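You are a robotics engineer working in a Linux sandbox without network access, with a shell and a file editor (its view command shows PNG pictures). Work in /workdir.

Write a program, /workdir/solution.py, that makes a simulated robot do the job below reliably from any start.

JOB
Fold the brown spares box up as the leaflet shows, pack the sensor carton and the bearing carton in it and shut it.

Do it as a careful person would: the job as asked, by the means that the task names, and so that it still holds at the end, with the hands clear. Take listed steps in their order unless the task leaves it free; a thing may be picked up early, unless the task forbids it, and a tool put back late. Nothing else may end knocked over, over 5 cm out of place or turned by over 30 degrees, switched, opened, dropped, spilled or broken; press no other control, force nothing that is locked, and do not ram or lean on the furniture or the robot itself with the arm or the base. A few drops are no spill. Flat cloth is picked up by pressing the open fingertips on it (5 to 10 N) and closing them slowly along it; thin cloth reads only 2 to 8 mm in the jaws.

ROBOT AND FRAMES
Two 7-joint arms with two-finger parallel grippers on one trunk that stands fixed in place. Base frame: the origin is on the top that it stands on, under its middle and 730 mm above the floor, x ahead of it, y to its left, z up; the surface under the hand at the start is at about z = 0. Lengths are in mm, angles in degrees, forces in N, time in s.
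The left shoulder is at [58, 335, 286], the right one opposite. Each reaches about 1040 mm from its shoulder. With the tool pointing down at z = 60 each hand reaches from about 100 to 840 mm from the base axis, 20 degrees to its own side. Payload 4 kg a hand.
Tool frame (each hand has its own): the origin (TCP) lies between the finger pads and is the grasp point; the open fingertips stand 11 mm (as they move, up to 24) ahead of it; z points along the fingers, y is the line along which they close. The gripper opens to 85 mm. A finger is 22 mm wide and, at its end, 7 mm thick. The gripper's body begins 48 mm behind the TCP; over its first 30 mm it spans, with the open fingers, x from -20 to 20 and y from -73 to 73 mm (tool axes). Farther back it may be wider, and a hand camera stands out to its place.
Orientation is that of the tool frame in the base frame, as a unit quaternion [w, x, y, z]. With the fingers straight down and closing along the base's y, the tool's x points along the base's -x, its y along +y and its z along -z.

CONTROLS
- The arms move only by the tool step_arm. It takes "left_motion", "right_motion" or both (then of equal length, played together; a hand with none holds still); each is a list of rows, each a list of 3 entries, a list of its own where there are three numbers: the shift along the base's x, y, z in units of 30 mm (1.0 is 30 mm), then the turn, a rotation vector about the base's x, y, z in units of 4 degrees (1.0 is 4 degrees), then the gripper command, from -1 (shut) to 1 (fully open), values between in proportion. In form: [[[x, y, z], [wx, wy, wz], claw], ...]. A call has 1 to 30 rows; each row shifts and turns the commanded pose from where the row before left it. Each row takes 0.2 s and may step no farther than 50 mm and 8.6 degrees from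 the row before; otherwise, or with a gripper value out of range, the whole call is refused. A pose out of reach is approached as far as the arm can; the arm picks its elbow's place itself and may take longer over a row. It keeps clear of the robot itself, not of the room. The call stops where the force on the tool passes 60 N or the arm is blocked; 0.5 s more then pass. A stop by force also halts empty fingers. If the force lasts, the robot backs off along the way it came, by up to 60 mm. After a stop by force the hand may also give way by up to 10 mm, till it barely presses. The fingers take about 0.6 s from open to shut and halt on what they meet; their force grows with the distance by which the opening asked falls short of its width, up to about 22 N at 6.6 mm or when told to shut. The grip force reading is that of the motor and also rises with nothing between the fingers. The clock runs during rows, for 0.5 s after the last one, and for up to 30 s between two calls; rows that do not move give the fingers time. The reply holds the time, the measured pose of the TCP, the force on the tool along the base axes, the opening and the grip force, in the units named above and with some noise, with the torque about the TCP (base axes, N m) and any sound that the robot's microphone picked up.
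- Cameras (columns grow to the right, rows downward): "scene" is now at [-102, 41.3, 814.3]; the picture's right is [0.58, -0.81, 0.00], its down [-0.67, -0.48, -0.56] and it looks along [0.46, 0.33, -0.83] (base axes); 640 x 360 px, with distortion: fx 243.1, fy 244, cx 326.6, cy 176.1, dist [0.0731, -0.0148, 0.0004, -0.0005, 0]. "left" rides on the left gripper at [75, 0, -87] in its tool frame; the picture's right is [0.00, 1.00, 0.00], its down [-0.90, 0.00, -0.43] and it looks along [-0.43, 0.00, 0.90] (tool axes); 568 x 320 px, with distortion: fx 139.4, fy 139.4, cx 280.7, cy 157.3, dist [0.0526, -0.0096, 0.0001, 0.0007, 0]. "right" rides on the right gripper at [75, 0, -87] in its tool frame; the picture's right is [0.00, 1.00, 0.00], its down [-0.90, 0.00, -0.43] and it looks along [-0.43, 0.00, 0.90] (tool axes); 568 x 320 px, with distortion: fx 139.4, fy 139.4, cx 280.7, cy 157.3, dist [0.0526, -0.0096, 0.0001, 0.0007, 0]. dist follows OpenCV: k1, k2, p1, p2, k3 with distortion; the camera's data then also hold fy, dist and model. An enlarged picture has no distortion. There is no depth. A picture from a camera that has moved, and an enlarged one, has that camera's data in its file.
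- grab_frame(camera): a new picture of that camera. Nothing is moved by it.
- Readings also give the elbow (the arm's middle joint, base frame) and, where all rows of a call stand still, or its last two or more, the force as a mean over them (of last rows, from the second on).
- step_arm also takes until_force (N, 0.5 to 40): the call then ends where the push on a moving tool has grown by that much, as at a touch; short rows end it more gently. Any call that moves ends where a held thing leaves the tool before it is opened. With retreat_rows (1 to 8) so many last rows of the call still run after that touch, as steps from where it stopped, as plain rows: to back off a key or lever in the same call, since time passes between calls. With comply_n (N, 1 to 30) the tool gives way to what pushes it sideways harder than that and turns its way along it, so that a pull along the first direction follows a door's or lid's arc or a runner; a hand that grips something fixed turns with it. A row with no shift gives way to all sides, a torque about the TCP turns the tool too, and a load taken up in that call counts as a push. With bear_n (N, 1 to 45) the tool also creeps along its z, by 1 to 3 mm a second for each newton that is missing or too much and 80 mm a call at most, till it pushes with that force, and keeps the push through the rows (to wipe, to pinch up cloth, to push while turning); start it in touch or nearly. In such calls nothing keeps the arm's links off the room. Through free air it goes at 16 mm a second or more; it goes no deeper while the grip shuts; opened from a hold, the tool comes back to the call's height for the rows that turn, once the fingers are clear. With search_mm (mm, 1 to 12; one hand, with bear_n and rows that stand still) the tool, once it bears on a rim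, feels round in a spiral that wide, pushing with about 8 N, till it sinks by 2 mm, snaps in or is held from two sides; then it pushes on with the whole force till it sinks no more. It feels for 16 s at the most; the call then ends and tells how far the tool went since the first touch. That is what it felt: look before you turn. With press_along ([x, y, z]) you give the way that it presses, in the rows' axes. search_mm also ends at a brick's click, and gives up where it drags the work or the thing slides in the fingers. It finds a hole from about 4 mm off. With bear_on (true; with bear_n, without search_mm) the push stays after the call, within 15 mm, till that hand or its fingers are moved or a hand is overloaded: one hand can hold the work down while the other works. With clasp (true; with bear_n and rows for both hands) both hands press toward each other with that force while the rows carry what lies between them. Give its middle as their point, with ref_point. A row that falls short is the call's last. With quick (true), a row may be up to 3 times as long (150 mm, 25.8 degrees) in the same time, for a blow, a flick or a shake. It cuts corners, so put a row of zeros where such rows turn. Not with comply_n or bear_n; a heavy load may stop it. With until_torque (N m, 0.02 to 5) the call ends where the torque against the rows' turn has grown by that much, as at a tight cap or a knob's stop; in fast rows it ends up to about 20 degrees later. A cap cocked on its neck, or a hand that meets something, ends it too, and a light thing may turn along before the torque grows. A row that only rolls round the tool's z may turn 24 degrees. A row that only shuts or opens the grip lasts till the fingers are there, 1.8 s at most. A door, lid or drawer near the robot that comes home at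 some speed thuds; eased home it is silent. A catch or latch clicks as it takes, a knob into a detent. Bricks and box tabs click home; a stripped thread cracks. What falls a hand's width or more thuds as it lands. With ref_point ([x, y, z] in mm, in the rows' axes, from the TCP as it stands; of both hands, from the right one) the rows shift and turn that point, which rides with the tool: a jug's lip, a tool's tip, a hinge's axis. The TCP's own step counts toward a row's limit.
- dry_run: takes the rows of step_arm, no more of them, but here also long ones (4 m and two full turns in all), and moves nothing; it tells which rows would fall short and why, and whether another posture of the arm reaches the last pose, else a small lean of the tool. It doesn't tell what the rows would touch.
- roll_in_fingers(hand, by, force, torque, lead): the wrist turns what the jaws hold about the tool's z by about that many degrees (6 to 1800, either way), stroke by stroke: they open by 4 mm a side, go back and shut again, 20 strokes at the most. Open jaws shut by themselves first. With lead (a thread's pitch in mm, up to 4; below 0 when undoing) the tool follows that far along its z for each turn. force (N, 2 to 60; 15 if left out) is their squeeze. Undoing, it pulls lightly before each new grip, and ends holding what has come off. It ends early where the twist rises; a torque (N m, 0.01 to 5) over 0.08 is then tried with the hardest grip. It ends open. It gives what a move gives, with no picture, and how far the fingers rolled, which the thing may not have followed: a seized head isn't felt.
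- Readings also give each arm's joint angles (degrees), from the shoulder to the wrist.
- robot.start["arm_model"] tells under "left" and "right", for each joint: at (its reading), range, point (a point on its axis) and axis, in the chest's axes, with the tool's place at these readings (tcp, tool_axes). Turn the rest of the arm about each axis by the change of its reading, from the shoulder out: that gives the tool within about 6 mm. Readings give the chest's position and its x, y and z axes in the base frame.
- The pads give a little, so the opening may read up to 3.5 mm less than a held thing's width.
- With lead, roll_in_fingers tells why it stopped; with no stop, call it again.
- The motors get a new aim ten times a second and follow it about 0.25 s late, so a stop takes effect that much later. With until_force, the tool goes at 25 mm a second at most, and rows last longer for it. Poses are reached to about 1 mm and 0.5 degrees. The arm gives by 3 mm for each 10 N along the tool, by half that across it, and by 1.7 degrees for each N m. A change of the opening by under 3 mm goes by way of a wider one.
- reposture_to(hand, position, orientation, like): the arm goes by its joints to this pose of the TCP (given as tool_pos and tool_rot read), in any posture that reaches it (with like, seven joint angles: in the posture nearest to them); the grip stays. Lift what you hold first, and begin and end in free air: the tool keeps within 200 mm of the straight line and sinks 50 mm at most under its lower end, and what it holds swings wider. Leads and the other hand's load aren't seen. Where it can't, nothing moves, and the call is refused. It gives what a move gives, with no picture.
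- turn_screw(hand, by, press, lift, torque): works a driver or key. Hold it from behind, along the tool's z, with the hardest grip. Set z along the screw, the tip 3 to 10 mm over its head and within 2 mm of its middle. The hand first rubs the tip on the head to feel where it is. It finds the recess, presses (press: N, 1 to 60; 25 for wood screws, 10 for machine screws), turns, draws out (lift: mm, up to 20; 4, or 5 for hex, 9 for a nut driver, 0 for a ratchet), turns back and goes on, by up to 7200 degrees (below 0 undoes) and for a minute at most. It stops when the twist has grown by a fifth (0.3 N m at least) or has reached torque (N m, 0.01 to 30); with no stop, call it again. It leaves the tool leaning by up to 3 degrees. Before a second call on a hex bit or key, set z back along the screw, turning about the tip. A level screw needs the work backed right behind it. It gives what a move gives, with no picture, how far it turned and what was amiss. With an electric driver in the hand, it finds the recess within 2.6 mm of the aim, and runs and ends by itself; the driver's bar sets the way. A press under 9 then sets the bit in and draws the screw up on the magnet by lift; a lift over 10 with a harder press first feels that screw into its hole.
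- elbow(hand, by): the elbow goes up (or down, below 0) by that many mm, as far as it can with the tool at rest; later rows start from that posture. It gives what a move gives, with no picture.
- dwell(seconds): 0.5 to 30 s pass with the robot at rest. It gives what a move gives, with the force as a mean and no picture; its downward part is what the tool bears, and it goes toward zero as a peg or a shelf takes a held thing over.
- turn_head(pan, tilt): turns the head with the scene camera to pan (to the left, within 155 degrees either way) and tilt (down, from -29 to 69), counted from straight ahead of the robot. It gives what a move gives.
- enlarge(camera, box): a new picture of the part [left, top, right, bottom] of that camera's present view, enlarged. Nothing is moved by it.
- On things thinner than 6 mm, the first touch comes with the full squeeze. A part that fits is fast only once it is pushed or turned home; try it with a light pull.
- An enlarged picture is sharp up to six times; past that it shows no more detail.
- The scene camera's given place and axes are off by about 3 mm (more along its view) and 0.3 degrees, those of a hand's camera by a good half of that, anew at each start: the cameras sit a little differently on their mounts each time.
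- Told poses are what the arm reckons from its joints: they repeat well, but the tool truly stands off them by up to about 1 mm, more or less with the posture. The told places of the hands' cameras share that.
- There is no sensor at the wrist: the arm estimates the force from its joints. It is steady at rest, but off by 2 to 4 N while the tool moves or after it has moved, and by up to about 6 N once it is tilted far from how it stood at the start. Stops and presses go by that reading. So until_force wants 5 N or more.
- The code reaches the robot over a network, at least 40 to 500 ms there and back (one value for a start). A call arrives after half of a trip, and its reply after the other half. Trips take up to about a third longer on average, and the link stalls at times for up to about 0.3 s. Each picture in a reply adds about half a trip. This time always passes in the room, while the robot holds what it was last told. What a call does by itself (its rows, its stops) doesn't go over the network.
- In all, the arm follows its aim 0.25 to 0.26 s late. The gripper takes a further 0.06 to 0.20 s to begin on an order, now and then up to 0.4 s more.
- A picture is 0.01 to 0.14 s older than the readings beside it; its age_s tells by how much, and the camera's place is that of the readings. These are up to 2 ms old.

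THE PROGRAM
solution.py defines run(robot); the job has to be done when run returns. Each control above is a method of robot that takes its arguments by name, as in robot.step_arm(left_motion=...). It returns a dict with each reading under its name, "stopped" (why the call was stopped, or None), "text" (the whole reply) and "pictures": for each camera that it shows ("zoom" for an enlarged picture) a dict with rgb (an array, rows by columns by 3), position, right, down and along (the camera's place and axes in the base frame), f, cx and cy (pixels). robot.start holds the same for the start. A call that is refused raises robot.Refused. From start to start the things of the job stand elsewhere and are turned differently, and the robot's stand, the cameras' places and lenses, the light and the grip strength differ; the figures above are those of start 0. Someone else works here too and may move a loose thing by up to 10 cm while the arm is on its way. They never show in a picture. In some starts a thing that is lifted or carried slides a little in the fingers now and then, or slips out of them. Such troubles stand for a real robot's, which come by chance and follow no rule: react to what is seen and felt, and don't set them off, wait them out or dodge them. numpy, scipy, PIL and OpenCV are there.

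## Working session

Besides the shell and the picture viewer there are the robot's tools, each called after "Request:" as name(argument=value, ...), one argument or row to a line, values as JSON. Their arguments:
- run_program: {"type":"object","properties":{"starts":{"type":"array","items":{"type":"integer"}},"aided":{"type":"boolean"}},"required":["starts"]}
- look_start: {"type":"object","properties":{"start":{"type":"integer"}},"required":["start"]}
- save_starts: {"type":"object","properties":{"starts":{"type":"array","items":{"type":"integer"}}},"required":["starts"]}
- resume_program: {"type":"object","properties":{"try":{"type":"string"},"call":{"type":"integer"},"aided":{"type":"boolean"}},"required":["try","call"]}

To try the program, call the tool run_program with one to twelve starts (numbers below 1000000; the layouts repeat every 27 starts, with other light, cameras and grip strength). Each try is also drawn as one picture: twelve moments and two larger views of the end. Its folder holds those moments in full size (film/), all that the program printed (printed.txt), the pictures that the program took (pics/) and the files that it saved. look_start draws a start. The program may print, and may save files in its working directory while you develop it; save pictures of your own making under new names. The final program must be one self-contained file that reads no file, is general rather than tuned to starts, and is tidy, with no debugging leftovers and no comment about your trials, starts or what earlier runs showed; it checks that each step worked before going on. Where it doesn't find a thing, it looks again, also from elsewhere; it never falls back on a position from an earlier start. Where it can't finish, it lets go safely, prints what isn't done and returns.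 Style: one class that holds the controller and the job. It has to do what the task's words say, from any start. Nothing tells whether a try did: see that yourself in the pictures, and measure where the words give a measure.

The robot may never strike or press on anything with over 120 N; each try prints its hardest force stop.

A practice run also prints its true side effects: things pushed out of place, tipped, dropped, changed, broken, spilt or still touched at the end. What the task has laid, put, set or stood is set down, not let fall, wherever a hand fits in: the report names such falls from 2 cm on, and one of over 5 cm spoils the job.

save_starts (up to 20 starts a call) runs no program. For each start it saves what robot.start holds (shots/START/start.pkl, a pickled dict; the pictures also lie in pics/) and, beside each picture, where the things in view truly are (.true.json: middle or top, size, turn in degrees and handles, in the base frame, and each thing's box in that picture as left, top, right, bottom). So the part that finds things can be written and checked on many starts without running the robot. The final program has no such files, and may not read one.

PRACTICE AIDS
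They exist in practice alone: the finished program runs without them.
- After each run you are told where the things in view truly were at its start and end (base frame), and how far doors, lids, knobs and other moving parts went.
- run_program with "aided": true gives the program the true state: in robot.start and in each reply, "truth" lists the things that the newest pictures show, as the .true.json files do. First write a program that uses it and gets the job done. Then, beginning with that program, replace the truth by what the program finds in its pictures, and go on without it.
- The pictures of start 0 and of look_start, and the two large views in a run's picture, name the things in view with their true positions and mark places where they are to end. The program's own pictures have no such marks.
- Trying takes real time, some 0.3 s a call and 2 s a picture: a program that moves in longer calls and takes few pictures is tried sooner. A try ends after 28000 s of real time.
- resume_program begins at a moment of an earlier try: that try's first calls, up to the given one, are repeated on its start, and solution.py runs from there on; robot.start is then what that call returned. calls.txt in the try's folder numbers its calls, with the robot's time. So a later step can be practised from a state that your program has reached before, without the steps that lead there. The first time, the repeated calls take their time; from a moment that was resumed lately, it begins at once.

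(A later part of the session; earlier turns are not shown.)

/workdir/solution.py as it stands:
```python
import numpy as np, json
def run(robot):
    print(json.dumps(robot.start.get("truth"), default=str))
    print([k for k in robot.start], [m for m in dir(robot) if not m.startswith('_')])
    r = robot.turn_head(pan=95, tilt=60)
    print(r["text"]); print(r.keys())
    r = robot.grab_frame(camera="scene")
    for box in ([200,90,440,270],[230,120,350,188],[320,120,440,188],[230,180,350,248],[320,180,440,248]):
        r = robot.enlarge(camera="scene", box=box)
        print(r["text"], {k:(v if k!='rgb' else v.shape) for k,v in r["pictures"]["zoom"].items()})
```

Request:
run_program(
  starts=[0],
  aided=true,
)

```text
start 0: the program ran to its end; ended at 5 s after 7 calls; force stops 0; side effects: none; picture: runs/003_start0/film.png
truly, at the start (base frame, mm): brown spares box middle [349.0, 406.0, 2.0], turned 110.0 degrees; sensor carton middle [360.0, 631.0, 10.0], turned 164.0 degrees; brown spares box inside top [347.0, 406.0, 3.0], turned 110.0 degrees; bearing carton middle [250.0, 593.0, 10.0], turned -62.0 degrees; brown spares box right front ear middle [398.0, 541.0, 2.0], turned to -0.0 degrees (shut 90.0, open 0.0); orange t-shirt middle [265.0, -102.0, 13.0], its own corners (two of the hem, then the upper outer ends) [[434.0, 63.0, 16.0], [442.0, -277.0, 8.0], [223.0, -230.0, 1.0], [125.0, 86.0, 5.0]], the middle of its top edge [162.0, -194.0, 2.0], 55% lying open; brown spares box right side middle [311.0, 510.0, 2.0], turned to 0.0 degrees (shut 90.0, open 0.0); brown spares box wall top middle [459.0, 446.0, 2.0], turned to -0.0 degrees (shut 90.0, open 0.0); brown spares box inner wall middle [484.0, 455.0, 2.0], turned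 to -0.0 degrees (shut 90.0, open 0.0); brown spares box front wall middle [434.0, 437.0, 2.0], turned to -0.0 degrees (shut 90.0, open 0.0); brown spares box right back ear middle [227.0, 479.0, 2.0], turned to 0.0 degrees (shut 90.0, open 0.0); brown spares box left back ear middle [302.0, 272.0, 2.0], turned to 0.0 degrees (shut 90.0, open 0.0); brown spares box left side middle [387.0, 303.0, 2.0], turned to 0.0 degrees (shut 90.0, open 0.0); brown spares box left lid wing middle [216.0, 252.0, 2.0], turned to 0.0 degrees (shut 90.0, open 0.0); brown spares box back wall middle [264.0, 375.0, 2.0], turned to -0.0 degrees (shut 90.0, open 0.0); blue plug middle [199.0, 785.0, 6.0], turned -90.0 degrees
truly, at the end (base frame, mm): brown spares box middle [349.0, 406.0, 2.0], turned 110.0 degrees; sensor carton middle [360.0, 631.0, 10.0], turned 164.0 degrees; brown spares box inside top [347.0, 406.0, 3.0], turned 110.0 degrees; bearing carton middle [250.0, 593.0, 10.0], turned -62.0 degrees; brown spares box right front ear middle [398.0, 541.0, 2.0], turned to -0.0 degrees (shut 90.0, open 0.0); brown spares box right side middle [311.0, 510.0, 2.0], turned to 0.0 degrees (shut 90.0, open 0.0); orange t-shirt middle [265.0, -102.0, 13.0], its own corners (two of the hem, then the upper outer ends) [[434.0, 63.0, 16.0], [442.0, -277.0, 8.0], [223.0, -230.0, 1.0], [125.0, 86.0, 5.0]], the middle of its top edge [162.0, -194.0, 2.0], 55% lying open; brown spares box wall top middle [459.0, 446.0, 2.0], turned to -0.0 degrees (shut 90.0, open 0.0); brown spares box inner wall middle [484.0, 455.0, 2.0], turned to -0.0 degrees (shut 90.0, open 0.0); brown spares box front wall middle [434.0, 437.0, 2.0], turned to -0.0 degrees (shut 90.0, open 0.0); brown spares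 box right back ear middle [227.0, 479.0, 2.0], turned to 0.0 degrees (shut 90.0, open 0.0); brown spares box left back ear middle [302.0, 272.0, 2.0], turned to 0.0 degrees (shut 90.0, open 0.0); brown spares box left side middle [387.0, 303.0, 2.0], turned to 0.0 degrees (shut 90.0, open 0.0); brown spares box left lid wing middle [216.0, 252.0, 2.0], turned to 0.0 degrees (shut 90.0, open 0.0); brown spares box back wall middle [264.0, 375.0, 2.0], turned to -0.0 degrees (shut 90.0, open 0.0); blue plug middle [199.0, 785.0, 6.0], turned -90.0 degrees
truly, parts that move: brown spares box right front ear turns from 90 (shut) to 0 (open) degrees: -0 at the start, -0 to -0 on the way, -0 at the end; brown spares box right side turns from 90 (shut) to 0 (open) degrees: 0 at the start, 0 to 0 on the way, 0 at the end; brown spares box wall top turns from 90 (shut) to 0 (open) degrees: -0 at the start, -0 to -0 on the way, -0 at the end; brown spares box inner wall turns from 90 (shut) to 0 (open) degrees: -0 at the start, -0 to -0 on the way, -0 at the end; brown spares box front wall turns from 90 (shut) to 0 (open) degrees: -0 at the start, -0 to -0 on the way, -0 at the end; brown spares box right back ear turns from 90 (shut) to 0 (open) degrees: 0 at the start, 0 to 0 on the way, 0 at the end; brown spares box left back ear turns from 90 (shut) to 0 (open) degrees: 0 at the start, 0 to 0 on the way, 0 at the end; brown spares box left side turns from 90 (shut) to 0 (open) degrees: 0 at the start, 0 to 0 on the way, 0 at the end
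 0.2]
left_ft_torque: [0.04, 0.01, 0.06]
left_gripper_width: 85.3
left_grip_force: 0.1
left_joint angles: [-21.6, 20.6, 24.3, 84.5, -8.5, 76.7, -133.4]
left_elbow: [198.0, 390.9, 679.2]
right_tool_pos: [373.9, 36.9, 289.7]
right_tool_rot: [0.0, 0.0, 1.0, 0.0]
right_force: [0.4, -0.1, 0.0]
right_ft_torque: [0.02, 0.05, 0.02]
right_gripper_width: 85.3
right_grip_force: 0.1
right_joint angles: [49.3, 24.8, 0.0, 77.8, 0.0, 77.4, 130.8]
right_elbow: [179.0, -200.0, 667.9]
chest position: [0.1, 0.1, 285.9]
chest axes: [[1.0, 0.0, 0.0], [0.0, 1.0, 0.0], [0.0, 0.0, 1.0]]
head pan, tilt: [95.1, 60.0]
dict_keys(['stopped', 'text', 'time_s', 'left_tool_pos', 'left_tool_rot', 'left_force', 'left_ft_torque', 'left_gripper_width', 'left_grip_force', 'left_joint angles', 'left_elbow', 'right_tool_pos', 'right_tool_rot', 'right_force', 'right_ft_torque', 'right_gripper_width', 'right_grip_force', 'right_joint angles', 'right_elbow', 'chest position', 'chest axes', 'head pan, tilt', 'truth', 'pictures'])
2.02 times; it has an f, cx and cy of its own {'position': array([-165.9,   66.5,  809.4]), 'right': array([0.9961, 0.0882, 0.    ]), 'down': array([ 0.0764, -0.8623, -0.5006]), 'along': array([-0.0442,  0.4986, -0.8657]), 'f': 490.3, 'cx': 332.5, 'cy': 171.6, 'age_s': 0.031, 'rgb': (358, 640, 3)}
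5.31 times; it has an f, cx and cy of its own {'position': array([-165.9,   66.5,  809.4]), 'right': array([0.9961, 0.0882, 0.    ]), 'down': array([ 0.0764, -0.8623, -0.5006]), 'along': array([-0.0442,  0.4986, -0.8657]), 'f': 1290.6, 'cx': 511.3, 'cy': 295.6, 'age_s': 0.046, 'rgb': (358, 640, 3)}
5.31 times; it has an f, cx and cy of its own {'position': array([-165.9,   66.5,  809.4]), 'right': array([0.9961, 0.0882, 0.    ]), 'down': array([ 0.0764, -0.8623, -0.5006]), 'along': array([-0.0442,  0.4986, -0.8657]), 'f': 1290.6, 'cx': 40.5, 'cy': 295.6, 'age_s': 0.032, 'rgb': (358, 640, 3)}
5.32 times; it has an f, cx and cy of its own {'position': array([-165.9,   66.5,  809.4]), 'right': array([0.9961, 0.0882, 0.    ]), 'down': array([ 0.0764, -0.8623, -0.5006]), 'along': array([-0.0442,  0.4986, -0.8657]), 'f': 1293.7, 'cx': 511.7, 'cy': -20.3, 'age_s': 0.027, 'rgb': (358, 640, 3)}
5.32 times; it has an f, cx and cy of its own {'position': array([-165.9,   66.5,  809.4]), 'right': array([0.9961, 0.0882, 0.    ]), 'down': array([ 0.0764, -0.8623, -0.5006]), 'along': array([-0.0442,  0.4986, -0.8657]), 'f': 1293.7, 'cx': 39.8, 'cy': -20.3, 'age_s': 0.029, 'rgb': (358, 640, 3)}
```

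```bash
cd /workdir; ls -R runs/003_start0; cat runs/003_start0/calls.txt; head -c 6000 runs/003_start0/printed.txt | cut -c1-1500; cd runs/003_start0/pics; python3 -c "
import cv2,glob,numpy as np
f=sorted(glob.glob('*zoom*.png'));print(f)
im=[cv2.imread(x) for x in f]
cv2.imwrite('/workdir/pics/leaf.png',np.vstack([np.hstack(im[1:3]),np.hstack(im[3:5]),np.hstack([im[0],im[0]*0])]))"
```

```text
runs/003_start0:
calls.txt
film
film.png
pics
printed.txt
solution.py

runs/003_start0/film:
00_0s.png
01_0s.png
02_0s.png
03_2s.png
04_2s.png
05_2s.png
06_2s.png
07_2s.png
08_2s.png
09_5s.png
10_5s.png
11_5s.png

runs/003_start0/pics:
000_left.json
000_left.png
000_right.json
000_right.png
000_scene.json
000_scene.png
002_scene.json
002_scene.png
003_zoom.json
003_zoom.png
004_zoom.json
004_zoom.png
005_zoom.json
005_zoom.png
006_zoom.json
006_zoom.png
007_zoom.json
007_zoom.png
1 1.9 s turn_head
2 2.2 s grab_frame
3 2.7 s enlarge
4 3.2 s enlarge
5 3.6 s enlarge
6 4.1 s enlarge
7 4.6 s enlarge
[{"name": "brown spares box", "centre": [349.0, 406.0, 2.0], "size": [173.0, 133.0, 3.0], "yaw": 110.0, "tilt": 0, "foot_top_z": [0.0, 3.0]}, {"name": "sensor carton", "centre": [360.0, 631.0, 10.0], "size": [72.0, 44.0, 19.0], "yaw": 164.0, "tilt": 0, "foot_top_z": [0.0, 19.0]}, {"name": "brown spares box inside", "top": [347.0, 406.0, 3.0], "size": [146.0, 96.0], "yaw": 110.0}, {"name": "bearing carton", "centre": [250.0, 593.0, 10.0], "size": [50.0, 40.0, 20.0], "yaw": -62.0, "tilt": 0, "foot_top_z": [0.0, 20.0]}, {"name": "brown spares box right front ear", "centre": [398.0, 541.0, 2.0], "handles": [[421.0, 545.0, 2.0]], "moves": "turns", "axis": [0.34, -0.94, 0.0], "pivot": [370.0, 532.0, 2.0], "now": -0.0, "shut_open": [90.0, 0.0]}, {"name": "orange t-shirt", "centre": [265.0, -102.0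, 13.0], "corners": [[442.0, -277.0, 8.0], [434.0, 63.0, 16.0], [131.0, 96.0, 7.0], [169.0, -230.0, 14.0]], "top_z": 71.0, "own_corners": [[434.0, 63.0, 16.0], [442.0, -277.0, 8.0], [223.0, -230.0, 1.0], [125.0, 86.0, 5.0]], "lies_open": 0.55, "neck": [162.0, -194.0, 2.0]}, {"name": "brown spares box right side", "centre": [311.0, 510.0, 2.0], "moves": "turns", "axis": [0.94, 0.34, 0.0], "pivot": [319.0, 487.0, 2.0], "now": 0.0, "shut_open": [90.0, 0.0]}, {"name": "brown spares box wall top", "centre": [459.0, 446.0, 2.0], "moves": "turns", "axis": [0.34, -0.94, 0.0], "pivot": [456.0, 445.0, 2.0], "now": -0.0, "shut_open": [90.0, 0.0]}, {"name": "brown spares box inner wall", "centre": [484.
['stopped', 'text', 'time_s', 'left_tool_pos', 'left_tool_rot', 'left_force', 'left_ft_torque', 'left_gripper_width', 'left_grip_force', 'left_joint angles', 'left_elbow', 'right_tool_pos', 'right_tool_rot', 'right_force', 'right_ft_torque', 'right_gripper_width', 'right_grip_force', 'right_joint angles', 'right_elbow', 'chest position', 'chest axes', 'head pan, tilt', 'truth', 'pictures', 'arm_model'] ['Refused', 'start']
time_s: 1.9
left_tool_pos: [413.0, 608.3, 296.2]
left_tool_rot: [0.0, 0.001, 1.0, 0.001]
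left_force: [0.1, 0.0, 0.2]
left_ft_torque: [0.04, 0.01, 0.06]
left_gripper_width: 85.3
left_grip_force: 0.1
left_joint angles: [-21.6, 20.6, 24.3, 84.5, -8.5, 76.7, -133.4]
left_elbow: [198.0, 390.9, 679.2]
right_tool_pos: [373.9, 36.9, 289.7]
right_tool_rot: [0.0, 0.0, 1.0, 0.0]
right_force: [0.4, -0.1, 0.0]
right_ft_torque: [0.02, 0.05, 0.02]
right_gripper_width: 85.3
right_grip_force: 0.1
right_joint angles: [49.3, 24.8, 0.0, 77.8, 0.0, 77.4, 130.8]
right_elbow: [179.0, -200.0, 667.9]
chest position: [0.1, 0.1, 285.9]
chest axes: [[1.0, 0.0, 0.0], [0.0, 1.0, 0.0], [0.0, 0.0, 1.0]]
head pan, tilt: [95.1, 60.0]
dict_keys(['stopped', 'text', 'time_s', 'left_tool_pos', 'left_tool_rot', 'left_force', 'left_ft_torque', 'left_gripper_width', 'left_grip_force', 'left_joint angles', 'left_elbow', 'right_tool_pos', 'right_tool_rot', 'right_force', 'right_ft_torque', 'right_gripper_width', 'right_grip_force', 'right_joint angles', 'right_elbow', 'chest position', 'chest axes', 'head pan, tilt', 'truth', 'pictures'])
2.02 times; it has an f, cx and cy of its own {'position': array([-165.9,   66.5,  809.4]), 'right': array([0.9961, 0.0882, 0.    ]), 'down': array([ 0.0764, -0.8623, -0.5006]), 'along': array([-0.0442,  0.4986, -0.8657]), 'f': 490.3, 'cx': 332.5, 'cy': 171.6, 'age_s': 0.031, 'rgb': (358, 640, 3)}
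5.31 times; it has an f, cx and cy of its own {'position': array([-165.9,   66.5,  809.4]), 'right': array([0.9961, 0.0882, 0.    ]), 'down': array([ 0.0764, -0.8623, -0.5006]), 'along': array([-0.0442,  0.4986, -0.8657]), 'f': 1290.6, 'cx': 511.3, 'cy': 295.6, 'age_s': 0.046, 'rgb': (358, 640, 3)}
5.31 times; it has an f, cx and cy of its own {'position': array([-165.9,   66.5,  809.4]), 'right': array([0.9961, 0.0882, 0.    ]), 'down': array([ 0.0764, -0.8623, -0.5006]), 'along': array([-0.0442,  0.4986, -0.8657]), 'f': 1290.6, 'cx': 40.5, 'cy': 295.6, 'age_s': 0.032, 'rgb': (358, 640, 3)}
5.32 times; it has an f, cx and cy of its own {'position': array([-165.9,   66.5,  809.4]), 'right': array([0.9961, 0.0882, 0.    ]), 'down': array([ 0.0764, -0.8623, -0.5006]), 'along': array([-0.0442,  0.4986, -0.8657]), 'f': 1293.7, 'cx': 511.7, 'cy': -20.3, 'age_s': 0.027, 'rgb': (358, 640, 3)}
5.32 times; it has an f, cx and cy of its own {'position': array([-165.9,   66.5,  809.4]), 'right': array([0.9961, 0.0882, 0.    ]), 'down': array([ 0.0764, -0.8623, -0.5006]), 'along': array([-0.0442,  0.4986, -0.8657]), 'f': 12
['003_zoom.png', '004_zoom.png', '005_zoom.png', '006_zoom.png', '007_zoom.png']
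```

View /workdir/pics/leaf.png

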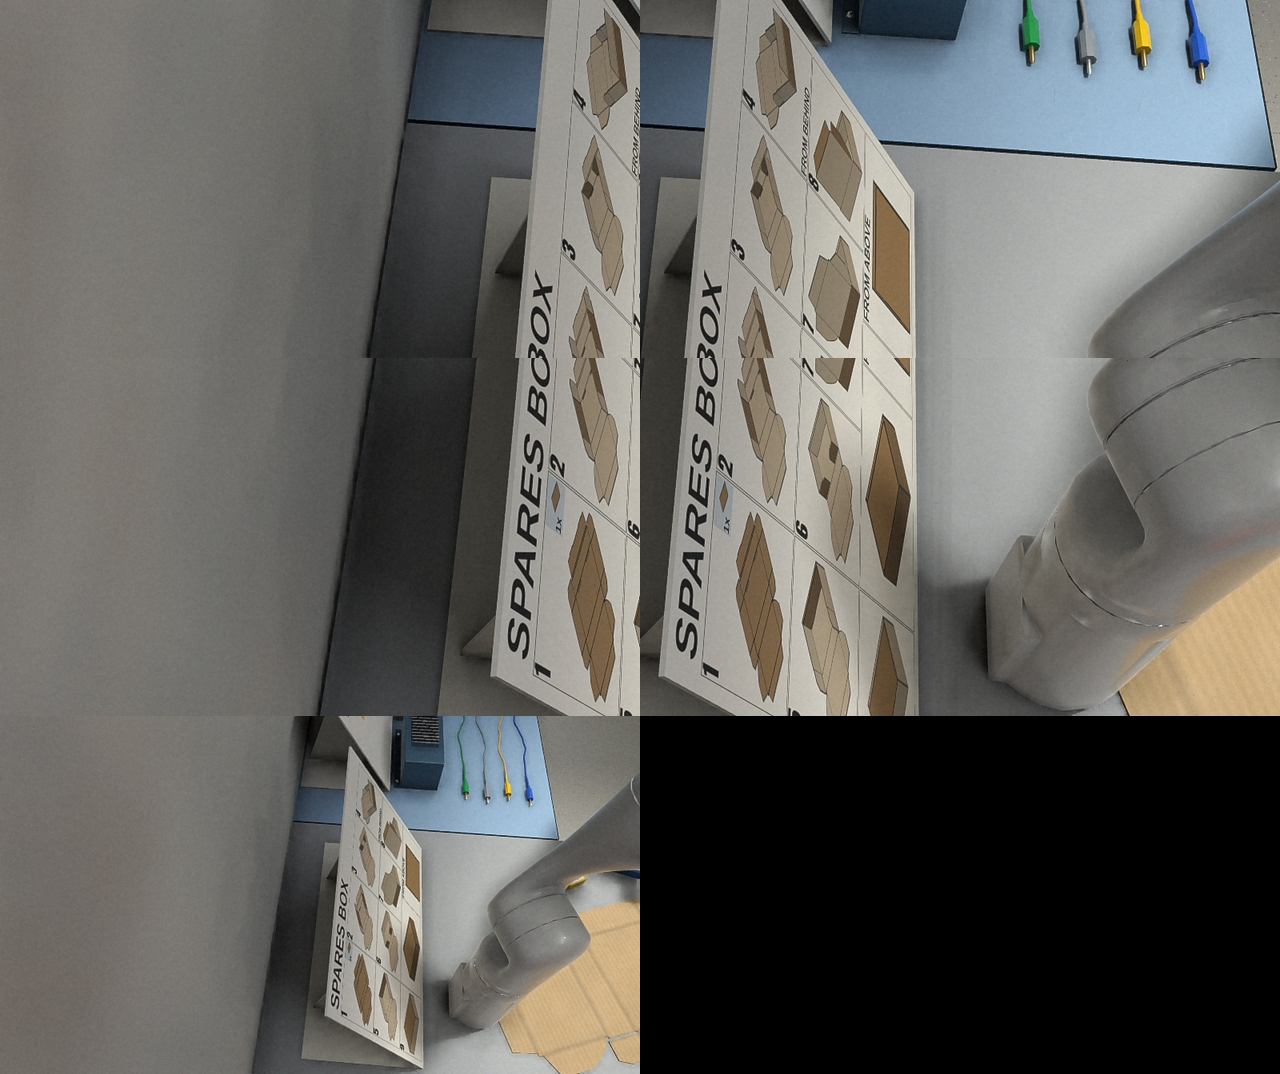

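```bash
mkdir -p /workdir/dev; cd /workdir; cat > dev/base.py <<'EOF'
import numpy as np, json, cv2
from scipy.spatial.transform import Rotation as Rot
def q2R(q): return Rot.from_quat([q[1],q[2],q[3],q[0]]).as_matrix()
def R2q(R):
    q=Rot.from_matrix(R).as_quat(); return [float(q[3]),float(q[0]),float(q[1]),float(q[2])]
def unit(v): v=np.array(v,float); return v/np.linalg.norm(v)
def frame(z,x):
    z=unit(z); x=np.array(x,float); x=unit(x-z*(x@z)); return np.column_stack([x,np.cross(z,x),z])
class Arms:
    def __init__(s,robot):
        s.robot=robot; s.r=robot.start; s.g={h:min(1,s.r[h+'_gripper_width']/42.5-1) for h in('left','right')}
    def pose(s,h): return np.array(s.r[h+'_tool_pos']),q2R(s.r[h+'_tool_rot'])
    def go(s,h,p,R=None,g=None,v=40,w=8,**kw):
        p0,R0=s.pose(h); R=R0 if R is None else R
        if g is not None: s.g[h]=g
        d=np.array(p)-p0; rv=Rot.from_matrix(R@R0.T).as_rotvec(degrees=True)
        n=int(max(1,np.ceil(np.linalg.norm(d)/v),np.ceil(np.linalg.norm(rv)/w)))
        rows=[[list(d/n/30),list(rv/n/4),s.g[h]]]*n
        for i in range(0,n,30):
            s.r=s.robot.step_arm(**{h+'_motion':rows[i:i+30]},**kw)
            if s.r['stopped']: print('stopped',s.r['stopped']);break
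        return s.r
EOF
cat dev/base.py > solution.py; cat >> solution.py <<'EOF'
def run(robot):
    a=Arms(robot)
    # look down on the blank with the left hand
    r=a.go('left',[330,380,300])
    print(r['text'], list(r['pictures']))
    robot.enlarge(camera='left',box=[160,0,400,160])
    r=a.go('left',[260,560,350])
    z=unit([-0.7,-0.25,-0.7])
    R=frame(z,[-0.3,0,1])
    r=a.go('left',[200,560,350],R)
    print(r['text'])
    robot.grab_frame(camera='left')
    for box in ([180,40,400,200],[200,60,300,120],[280,60,380,120],[200,110,300,170],[280,110,380,170]):
        robot.enlarge(camera='left',box=box)
EOF
```

```text
(no output)
```

Request:
run_program(
  starts=[0],
)

```text
start 0: the program ran to its end; ended at 11 s after 10 calls; force stops 0; side effects: none; picture: runs/004_start0/film.png
truly, at the start (base frame, mm): brown spares box middle [349.0, 406.0, 2.0], turned 110.0 degrees; sensor carton middle [360.0, 631.0, 10.0], turned 164.0 degrees; brown spares box inside top [347.0, 406.0, 3.0], turned 110.0 degrees; bearing carton middle [250.0, 593.0, 10.0], turned -62.0 degrees; brown spares box right front ear middle [398.0, 541.0, 2.0], turned to -0.0 degrees (shut 90.0, open 0.0); orange t-shirt middle [265.0, -102.0, 13.0], its own corners (two of the hem, then the upper outer ends) [[434.0, 63.0, 16.0], [442.0, -277.0, 8.0], [223.0, -230.0, 1.0], [125.0, 86.0, 5.0]], the middle of its top edge [162.0, -194.0, 2.0], 55% lying open; brown spares box right side middle [311.0, 510.0, 2.0], turned to 0.0 degrees (shut 90.0, open 0.0); brown spares box wall top middle [459.0, 446.0, 2.0], turned to -0.0 degrees (shut 90.0, open 0.0); brown spares box inner wall middle [484.0, 455.0, 2.0], turned to -0.0 degrees (shut 90.0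, open 0.0); brown spares box front wall middle [434.0, 437.0, 2.0], turned to -0.0 degrees (shut 90.0, open 0.0); brown spares box right back ear middle [227.0, 479.0, 2.0], turned to 0.0 degrees (shut 90.0, open 0.0); brown spares box left back ear middle [302.0, 272.0, 2.0], turned to 0.0 degrees (shut 90.0, open 0.0); brown spares box left side middle [387.0, 303.0, 2.0], turned to 0.0 degrees (shut 90.0, open 0.0); brown spares box left lid wing middle [216.0, 252.0, 2.0], turned to 0.0 degrees (shut 90.0, open 0.0); brown spares box back wall middle [264.0, 375.0, 2.0], turned to -0.0 degrees (shut 90.0, open 0.0); blue plug middle [199.0, 785.0, 6.0], turned -90.0 degrees
truly, at the end (base frame, mm): brown spares box middle [349.0, 406.0, 2.0], turned 110.0 degrees; sensor carton middle [360.0, 631.0, 10.0], turned 164.0 degrees; brown spares box inside top [347.0, 406.0, 3.0], turned 110.0 degrees; bearing carton middle [250.0, 593.0, 10.0], turned -62.0 degrees; orange t-shirt middle [265.0, -102.0, 13.0], its own corners (two of the hem, then the upper outer ends) [[434.0, 63.0, 16.0], [442.0, -277.0, 8.0], [223.0, -230.0, 1.0], [125.0, 86.0, 5.0]], the middle of its top edge [162.0, -194.0, 2.0], 55% lying open; brown spares box right back ear middle [227.0, 479.0, 2.0], turned to 0.0 degrees (shut 90.0, open 0.0); brown spares box right side middle [311.0, 510.0, 2.0], turned to 0.0 degrees (shut 90.0, open 0.0); brown spares box right lid wing middle [147.0, 439.0, 2.0], turned to 0.0 degrees (shut 90.0, open 0.0); brown spares box left back ear middle [302.0, 272.0, 2.0], turned to 0.0 degrees (shut 90.0, open 0.0); brown spares box left side middle [387.0, 303.0, 2.0], turned to 0.0 degrees (shut 90.0, open 0.0); brown spares box left lid wing middle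 [216.0, 252.0, 2.0], turned to 0.0 degrees (shut 90.0, open 0.0); brown spares box back wall middle [264.0, 375.0, 2.0], turned to -0.0 degrees (shut 90.0, open 0.0); brown spares box right front ear middle [398.0, 541.0, 2.0], turned to -0.0 degrees (shut 90.0, open 0.0); brown spares box lid middle [184.0, 346.0, 2.0], turned to -0.0 degrees (shut 90.0, open 0.0); blue plug middle [199.0, 785.0, 6.0], turned -90.0 degrees; grey plug middle [109.0, 782.0, 6.0], turned 90.0 degrees
truly, parts that move: brown spares box right front ear turns from 90 (shut) to 0 (open) degrees: -0 at the start, -0 to -0 on the way, -0 at the end; brown spares box right side turns from 90 (shut) to 0 (open) degrees: 0 at the start, 0 to 0 on the way, 0 at the end; brown spares box wall top turns from 90 (shut) to 0 (open) degrees: -0 at the start, -0 to -0 on the way, -0 at the end; brown spares box inner wall turns from 90 (shut) to 0 (open) degrees: -0 at the start, -0 to -0 on the way, -0 at the end; brown spares box front wall turns from 90 (shut) to 0 (open) degrees: -0 at the start, -0 to -0 on the way, -0 at the end; brown spares box right back ear turns from 90 (shut) to 0 (open) degrees: 0 at the start, 0 to 0 on the way, 0 at the end; brown spares box left back ear turns from 90 (shut) to 0 (open) degrees: 0 at the start, 0 to 0 on the way, 0 at the end; brown spares box left side turns from 90 (shut) to 0 (open) degrees: 0 at the start, 0 to 0 on the way, 0 at the end
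time_s: 2.2
left_tool_pos: [328.7, 379.8, 300.3]
left_tool_rot: [0.001, 0.002, 1.0, 0.002]
left_force: [-0.1, -0.7, 0.7]
left_ft_torque: [0.22, 0.03, 0.17]
left_gripper_width: 85.3
left_grip_force: 0.0
left_joint angles: [1.8, -4.1, 11.5, 111.7, 1.1, 72.1, -170.5]
left_elbow: [32.0, 336.1, 705.8]
right_tool_pos: [373.9, 36.8, 289.6]
right_tool_rot: [0.0, 0.0, 1.0, 0.0]
right_force: [0.6, 0.5, -0.1]
right_ft_torque: [-0.06, 0.1, 0.01]
right_gripper_width: 85.3
right_grip_force: 0.1
right_joint angles: [49.3, 24.8, 0.0, 77.8, 0.0, 77.4, 130.7]
right_elbow: [179.0, -200.0, 667.9]
left joints allow a turn about the tool's z of: [350.0, 0.0]
chest position: [0.1, 0.1, 285.9]
chest axes: [[1.0, 0.0, 0.0], [0.0, 1.0, 0.0], [0.0, 0.0, 1.0]]
head pan, tilt: [35.4, 55.8] []
time_s: 8.4
left_tool_pos: [199.5, 560.7, 350.2]
left_tool_rot: [-0.385, -0.107, 0.912, -0.091]
left_force: [-0.4, -2.5, 0.3]
left_ft_torque: [0.18, 0.03, -0.03]
left_gripper_width: 85.3
left_grip_force: 0.0
left_joint angles: [-17.6, 26.3, 36.3, 86.9, 11.1, 110.4, -136.8]
left_elbow: [239.2, 394.0, 661.0]
right_tool_pos: [373.9, 36.8, 289.6]
right_tool_rot: [0.0, 0.0, 1.0, 0.0]
right_force: [-0.2, -0.5, 0.3]
right_ft_torque: [0.12, -0.04, 0.03]
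right_gripper_width: 85.3
right_grip_force: 0.0
right_joint angles: [49.2, 24.8, -0.1, 77.8, 0.0, 77.4, 130.7]
right_elbow: [179.0, -200.0, 667.9]
left joints allow a turn about the tool's z of: [340.0, -110.0]
chest position: [0.1, 0.1, 285.9]
chest axes: [[1.0, 0.0, 0.0], [0.0, 1.0, 0.0], [0.0, 0.0, 1.0]]
head pan, tilt: [35.4, 55.8]
```

```bash
cd /workdir/runs/004_start0/pics; ls *.png; python3 -c "
import cv2,glob,numpy as np
f=sorted(glob.glob('*.png'))[3:]
im=[cv2.resize(cv2.imread(x),(640,400)) for x in f]
while len(im)%3: im.append(im[0]*0)
cv2.imwrite('/workdir/pics/leaf.png',np.vstack([np.hstack(im[i:i+3]) for i in range(0,len(im),3)]))"
```

```text
000_left.png
000_right.png
000_scene.png
002_zoom.png
006_left.png
007_zoom.png
008_zoom.png
009_zoom.png
010_zoom.png
012_zoom.png
```

View /workdir/pics/leaf.png

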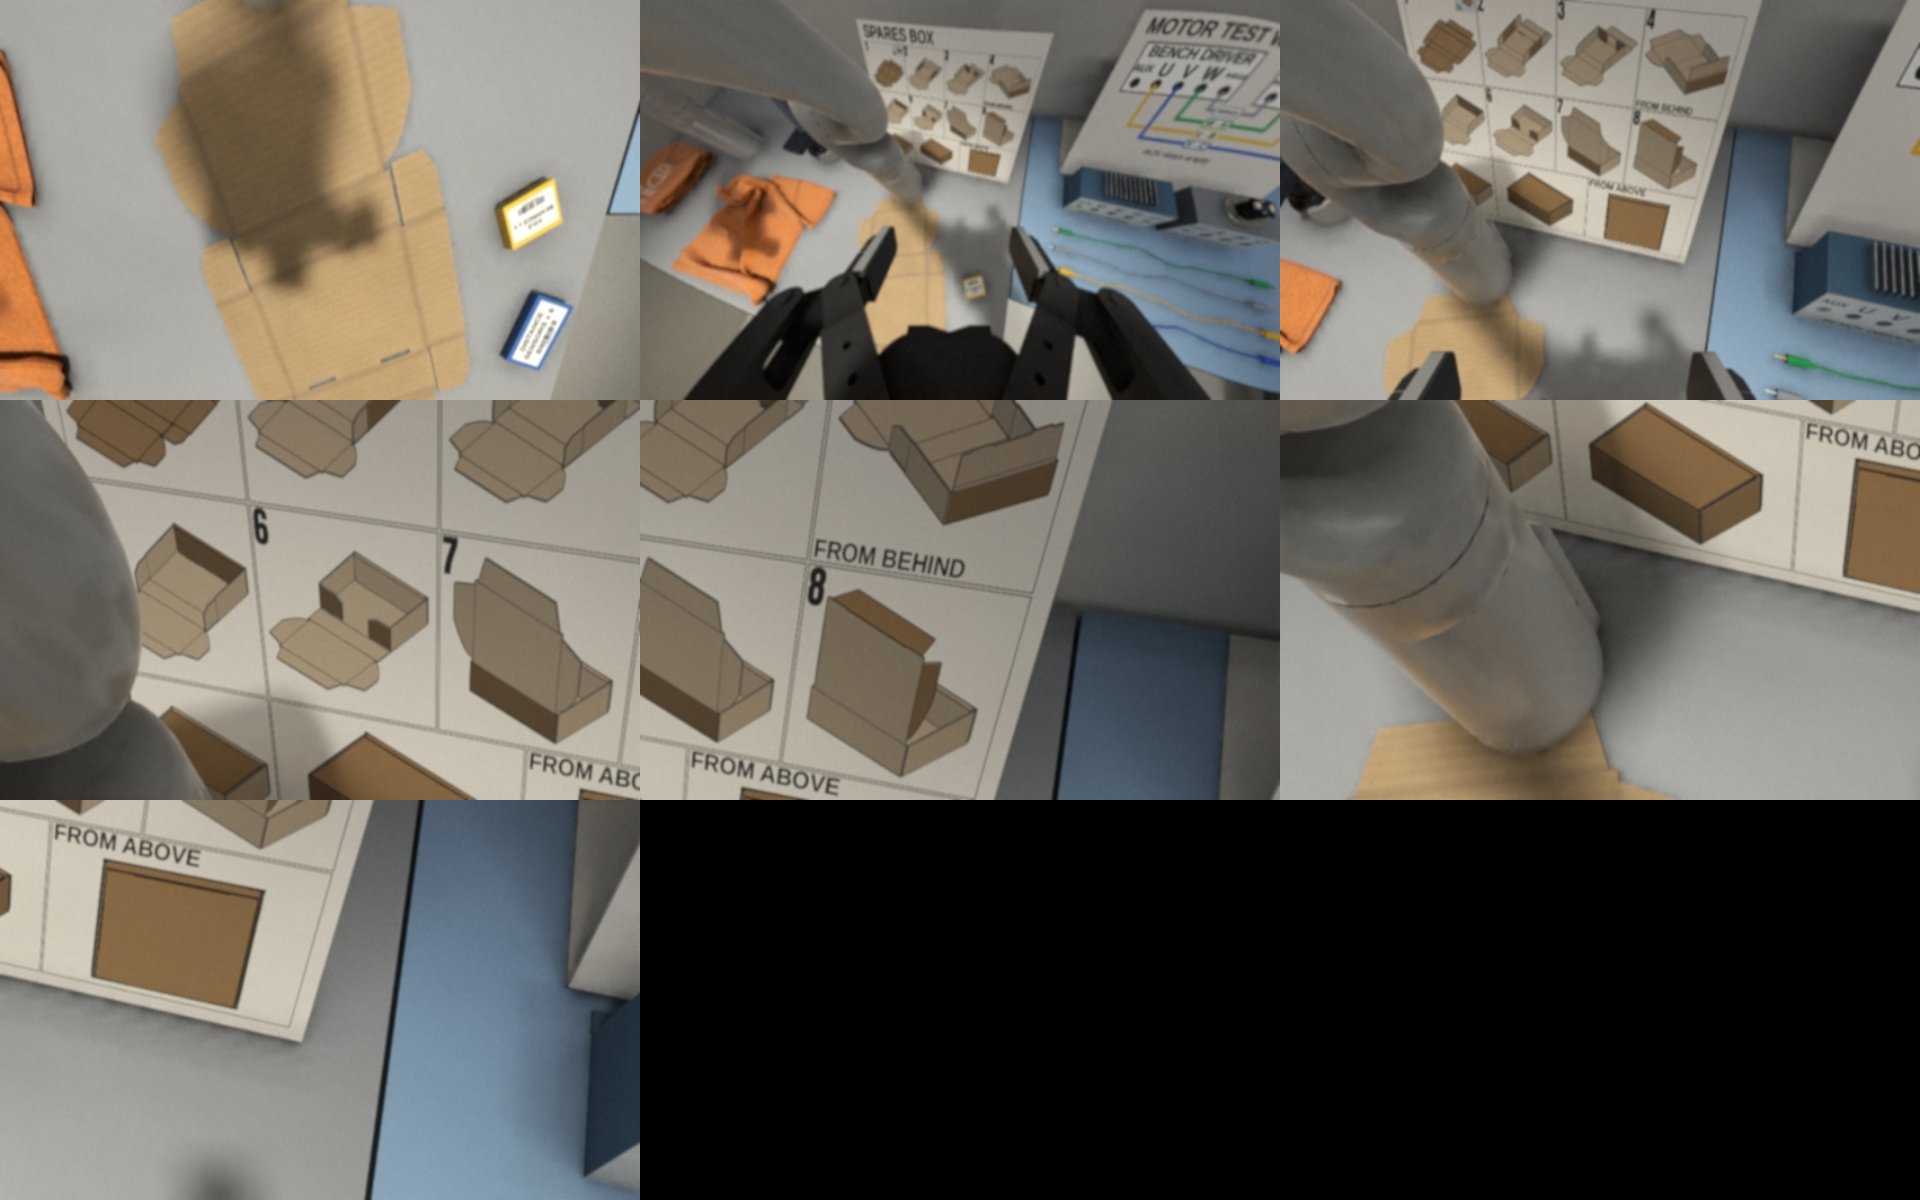

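```bash
cd /workdir; cat dev/base.py > solution.py; cat >> solution.py <<'EOF'
import pickle
def run(robot):
    a=Arms(robot)
    r=a.go('left',[260,560,350])
    z=unit([-0.85,-0.25,-0.5])
    R=frame(z,[-0.3,0,1])
    r=a.go('left',[100,560,300],R)
    robot.grab_frame(camera='left')
    for box in ([170,20,290,100],[270,20,390,100],[170,90,290,170],[270,90,390,170]):
        robot.enlarge(camera='left',box=box)
    r=a.go('left',[260,560,350])
    # camera straight down
    R=Rot.from_euler('y',25.5,degrees=True).as_matrix()@np.diag([-1,1,-1.])
    r=a.go('left',[300,400,200],R)
    print(r['left_joint angles'],r['left_tool_pos'])
    T={}
    r=robot.grab_frame(camera='left')
    for t in r['truth']: T[t['name']]=t
    for x in (150,230,310):
      for y in (10,70,130):
        r=robot.enlarge(camera='left',box=[x,y,x+120,y+68])
        for t in r['truth']: T[t['name']]=t
    json.dump(T,open('truth0.json','w'))
EOF
```

```text
(no output)
```

Request:
run_program(
  starts=[0],
  aided=true,
)

```text
start 0: the program ran to its end; ended at 17 s after 19 calls; force stops 0; side effects: none; picture: runs/005_start0/film.png
truly, at the start (base frame, mm): brown spares box middle [349.0, 406.0, 2.0], turned 110.0 degrees; sensor carton middle [360.0, 631.0, 10.0], turned 164.0 degrees; brown spares box inside top [347.0, 406.0, 3.0], turned 110.0 degrees; bearing carton middle [250.0, 593.0, 10.0], turned -62.0 degrees; brown spares box right front ear middle [398.0, 541.0, 2.0], turned to -0.0 degrees (shut 90.0, open 0.0); orange t-shirt middle [265.0, -102.0, 13.0], its own corners (two of the hem, then the upper outer ends) [[434.0, 63.0, 16.0], [442.0, -277.0, 8.0], [223.0, -230.0, 1.0], [125.0, 86.0, 5.0]], the middle of its top edge [162.0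, -194.0, 2.0], 55% lying open; brown spares box right side middle [311.0, 510.0, 2.0], turned to 0.0 degrees (shut 90.0, open 0.0); brown spares box wall top middle [459.0, 446.0, 2.0], turned to -0.0 degrees (shut 90.0, open 0.0); brown spares box inner wall middle [484.0, 455.0, 2.0], turned to -0.0 degrees (shut 90.0, open 0.0); brown spares box front wall middle [434.0, 437.0, 2.0], turned to -0.0 degrees (shut 90.0, open 0.0); brown spares box right back ear middle [227.0, 479.0, 2.0], turned to 0.0 degrees (shut 90.0, open 0.0); brown spares box left back ear middle [302.0, 272.0, 2.0], turned to 0.0 degrees (shut 90.0, open 0.0); brown spares box left side middle [387.0, 303.0, 2.0], turned to 0.0 degrees (shut 90.0, open 0.0); brown spares box left lid wing middle [216.0, 252.0, 2.0], turned to 0.0 degrees (shut 90.0, open 0.0); brown spares box back wall middle [264.0, 375.0, 2.0], turned to -0.0 degrees (shut 90.0, open 0.0); blue plug middle [199.0, 785.0, 6.0], turned -90.0 degrees
truly, at the end (base frame, mm): brown spares box middle [349.0, 406.0, 2.0], turned 110.0 degrees; sensor carton middle [360.0, 631.0, 10.0], turned 164.0 degrees; brown spares box inside top [347.0, 406.0, 3.0], turned 110.0 degrees; bearing carton middle [250.0, 593.0, 10.0], turned -62.0 degrees; brown spares box back wall middle [264.0, 375.0, 2.0], turned to -0.0 degrees (shut 90.0, open 0.0); brown spares box right back ear middle [227.0, 479.0, 2.0], turned to 0.0 degrees (shut 90.0, open 0.0); brown spares box right side middle [311.0, 510.0, 2.0], turned to 0.0 degrees (shut 90.0, open 0.0); brown spares box left back ear middle [302.0, 272.0, 2.0], turned to 0.0 degrees (shut 90.0, open 0.0); brown spares box lid middle [184.0, 346.0, 2.0], turned to -0.0 degrees (shut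 90.0, open 0.0); brown spares box left side middle [387.0, 303.0, 2.0], turned to 0.0 degrees (shut 90.0, open 0.0); brown spares box front wall middle [434.0, 437.0, 2.0], turned to -0.0 degrees (shut 90.0, open 0.0); brown spares box right lid wing middle [147.0, 439.0, 2.0], turned to 0.0 degrees (shut 90.0, open 0.0); brown spares box wall top middle [459.0, 446.0, 2.0], turned to -0.0 degrees (shut 90.0, open 0.0); brown spares box left lid wing middle [216.0, 252.0, 2.0], turned to 0.0 degrees (shut 90.0, open 0.0); brown spares box right front ear middle [398.0, 541.0, 2.0], turned to -0.0 degrees (shut 90.0, open 0.0); brown spares box left front ear middle [473.0, 334.0, 2.0], turned to -0.0 degrees (shut 90.0, open 0.0)
truly, parts that move: brown spares box right front ear turns from 90 (shut) to 0 (open) degrees: -0 at the start, -0 to -0 on the way, -0 at the end; brown spares box right side turns from 90 (shut) to 0 (open) degrees: 0 at the start, 0 to 0 on the way, 0 at the end; brown spares box wall top turns from 90 (shut) to 0 (open) degrees: -0 at the start, -0 to -0 on the way, -0 at the end; brown spares box inner wall turns from 90 (shut) to 0 (open) degrees: -0 at the start, -0 to -0 on the way, -0 at the end; brown spares box front wall turns from 90 (shut) to 0 (open) degrees: -0 at the start, -0 to -0 on the way, -0 at the end; brown spares box right back ear turns from 90 (shut) to 0 (open) degrees: 0 at the start, 0 to 0 on the way, 0 at the end; brown spares box left back ear turns from 90 (shut) to 0 (open) degrees: 0 at the start, 0 to 0 on the way, 0 at the end; brown spares box left side turns from 90 (shut) to 0 (open) degrees: 0 at the start, 0 to 0 on the way, 0 at the end
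[41.5, 42.0, 83.9, 112.6, -23.3, 83.4, -125.5] [299.5, 399.6, 200.1]
```

```bash
cd /workdir; cat > dev/vis.py <<'EOF'
import cv2,json,glob,numpy as np
def load(f):
    c=json.load(open(f[:-4]+'.json')); c['rgb']=cv2.imread(f)[:,:,::-1]; return c
def project(c,P):
    d=np.asarray(P,float)-np.array(c['position'])
    z=d@np.array(c['along']); x=d@np.array(c['right'])/z; y=d@np.array(c['down'])/z
    if c.get('dist') is not None:
        k1,k2,p1,p2,k3=c['dist']; r2=x*x+y*y; f=1+k1*r2+k2*r2*r2+k3*r2**3
        x,y=x*f+2*p1*x*y+p2*(r2+2*x*x),y*f+p1*(r2+2*y*y)+2*p2*x*y
    return np.stack([c['f']*x+c['cx'],c.get('fy',c['f'])*y+c['cy']],-1)
def grid(fs,out,n=3,size=(640,360)):
    im=[cv2.resize(cv2.imread(x),size,interpolation=cv2.INTER_AREA) for x in fs]
    for m,x in zip(im,fs): cv2.putText(m,x.split('/')[-1][:-4],(4,14),0,0.5,(0,255,255),1)
    while len(im)%n: im.append(im[0]*0)
    cv2.imwrite(out,np.vstack([np.hstack(im[i:i+n]) for i in range(0,len(im),n)]))
EOF
ls runs/005_start0 runs/005_start0/pics | grep -v json\$; find . -name truth0.json; python3 -c "
import sys; sys.path.insert(0,'dev')
from vis import *
f=sorted(glob.glob('runs/005_start0/pics/*zoom.png'))
grid(f[:4],'pics/leaf.png',2,(640,420))
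yaw=np.radians(110); ex=np.array([np.cos(yaw),np.sin(yaw),0]); ey=np.array([-np.sin(yaw),np.cos(yaw),0])
o=np.array([347,406,3.])
S=3
u,v=np.meshgrid(np.arange(-160,160,1/S),np.arange(300,-190,-1/S))
P=o+u[...,None]*ex+v[...,None]*ey
acc=np.zeros(u.shape+(3,));W=np.zeros(u.shape)
for x in [sorted(glob.glob('runs/005_start0/pics/*left.png'))[-1]]+f[4:]:
    c=load(x); q=project(c,P).astype(np.float32); h,w=c['rgb'].shape[:2]
    wt=np.clip(np.minimum(np.minimum(q[...,0],w-1-q[...,0]),np.minimum(q[...,1],h-1-q[...,1])),0,20)*(1 if 'zoom' in x else 1e-3)
    acc+=cv2.remap(np.ascontiguousarray(c['rgb']),q[...,0],q[...,1],cv2.INTER_LINEAR)*wt[...,None];W+=wt
im=(acc/(W[...,None]+1e-9)).astype(np.uint8)[:,:,::-1].copy()
cv2.imwrite('pics/ortho_raw.png',im)
for a in range(-150,160,50):
    cv2.line(im,((a+160)*S,0),((a+160)*S,15),(0,0,255)); cv2.putText(im,str(a),((a+160)*S,28),0,0.4,(0,0,255))
for a in range(-150,300,50):
    cv2.line(im,(0,(300-a)*S),(15,(300-a)*S),(0,0,255)); cv2.putText(im,str(a),(17,(300-a)*S),0,0.4,(0,0,255))
cv2.imwrite('pics/ortho.png',im)
T=json.load(open(glob.glob('runs/005_start0/**/truth0.json',recursive=True)[0]))
for n,t in T.items():
    if 'pivot' in t:
        L=lambda p:np.round([(np.array(p)-o)@ex,(np.array(p)-o)@ey],1)
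        print(n,'c',L(t['centre']),'piv',L(t['pivot']),'ax',np.round([np.array(t['axis'])@ex,np.array(t['axis'])@ey],1),[L(h) for h in t.get('handles',[])],t['shut_open'])
"
```

```text
runs/005_start0:
calls.txt
film
film.png
pics
printed.txt
solution.py

runs/005_start0/pics:
000_left.png
000_right.png
000_scene.png
003_left.png
004_zoom.png
006_zoom.png
007_zoom.png
008_zoom.png
012_left.png
013_zoom.png
014_zoom.png
015_zoom.png
016_zoom.png
017_zoom.png
018_zoom.png
019_zoom.png
020_zoom.png
021_zoom.png
./runs/005_start0/truth0.json
brown spares box back wall c [-0.7 88.6] piv [-0.7 65.2] ax [ 1. -0.] [] [90.0, 0.0]
brown spares box right back ear c [109.6  87.8] piv [110.5  60.9] ax [ 1. -0.] [array([105.1, 107.5])] [90.0, 0.0]
brown spares box right side c [110.   -1.7] piv [85.7 -1.4] ax [-0. -1.] [] [90.0, 0.0]
brown spares box left back ear c [-110.5   88.1] piv [-111.6   61.9] ax [ 1. -0.] [array([-101.1,  108.1])] [90.0, 0.0]
brown spares box lid c [ -0.6 173.7] piv [ -0.7 112. ] ax [ 1. -0.] [] [90.0, 0.0]
brown spares box left side c [-110.5   -2.4] piv [-86.7  -1.4] ax [0. 1.] [] [90.0, 0.0]
brown spares box front wall c [ -0.6 -92.4] piv [ -0.3 -68. ] ax [-1.  0.] [] [90.0, 0.0]
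brown spares box right lid wing c [ 99.4 176.7] piv [ 81.3 173.7] ax [-0. -1.] [array([112.7, 186.7])] [90.0, 0.0]
brown spares box wall top c [  -0.7 -118.9] piv [  -0.6 -115.8] ax [-1.  0.] [] [90.0, 0.0]
brown spares box left lid wing c [-99.9 175.8] piv [-82.6 173.7] ax [0. 1.] [array([-113.8,  187.2])] [90.0, 0.0]
brown spares box right front ear c [109.4 -94.1] piv [110.5 -64.7] ax [-1.  0.] [array([ 105.3, -117.1])] [90.0, 0.0]
brown spares box left front ear c [-110.8  -93.8] piv [-110.9  -65. ] ax [-1.  0.] [array([-100.9, -116.5])] [90.0, 0.0]
```

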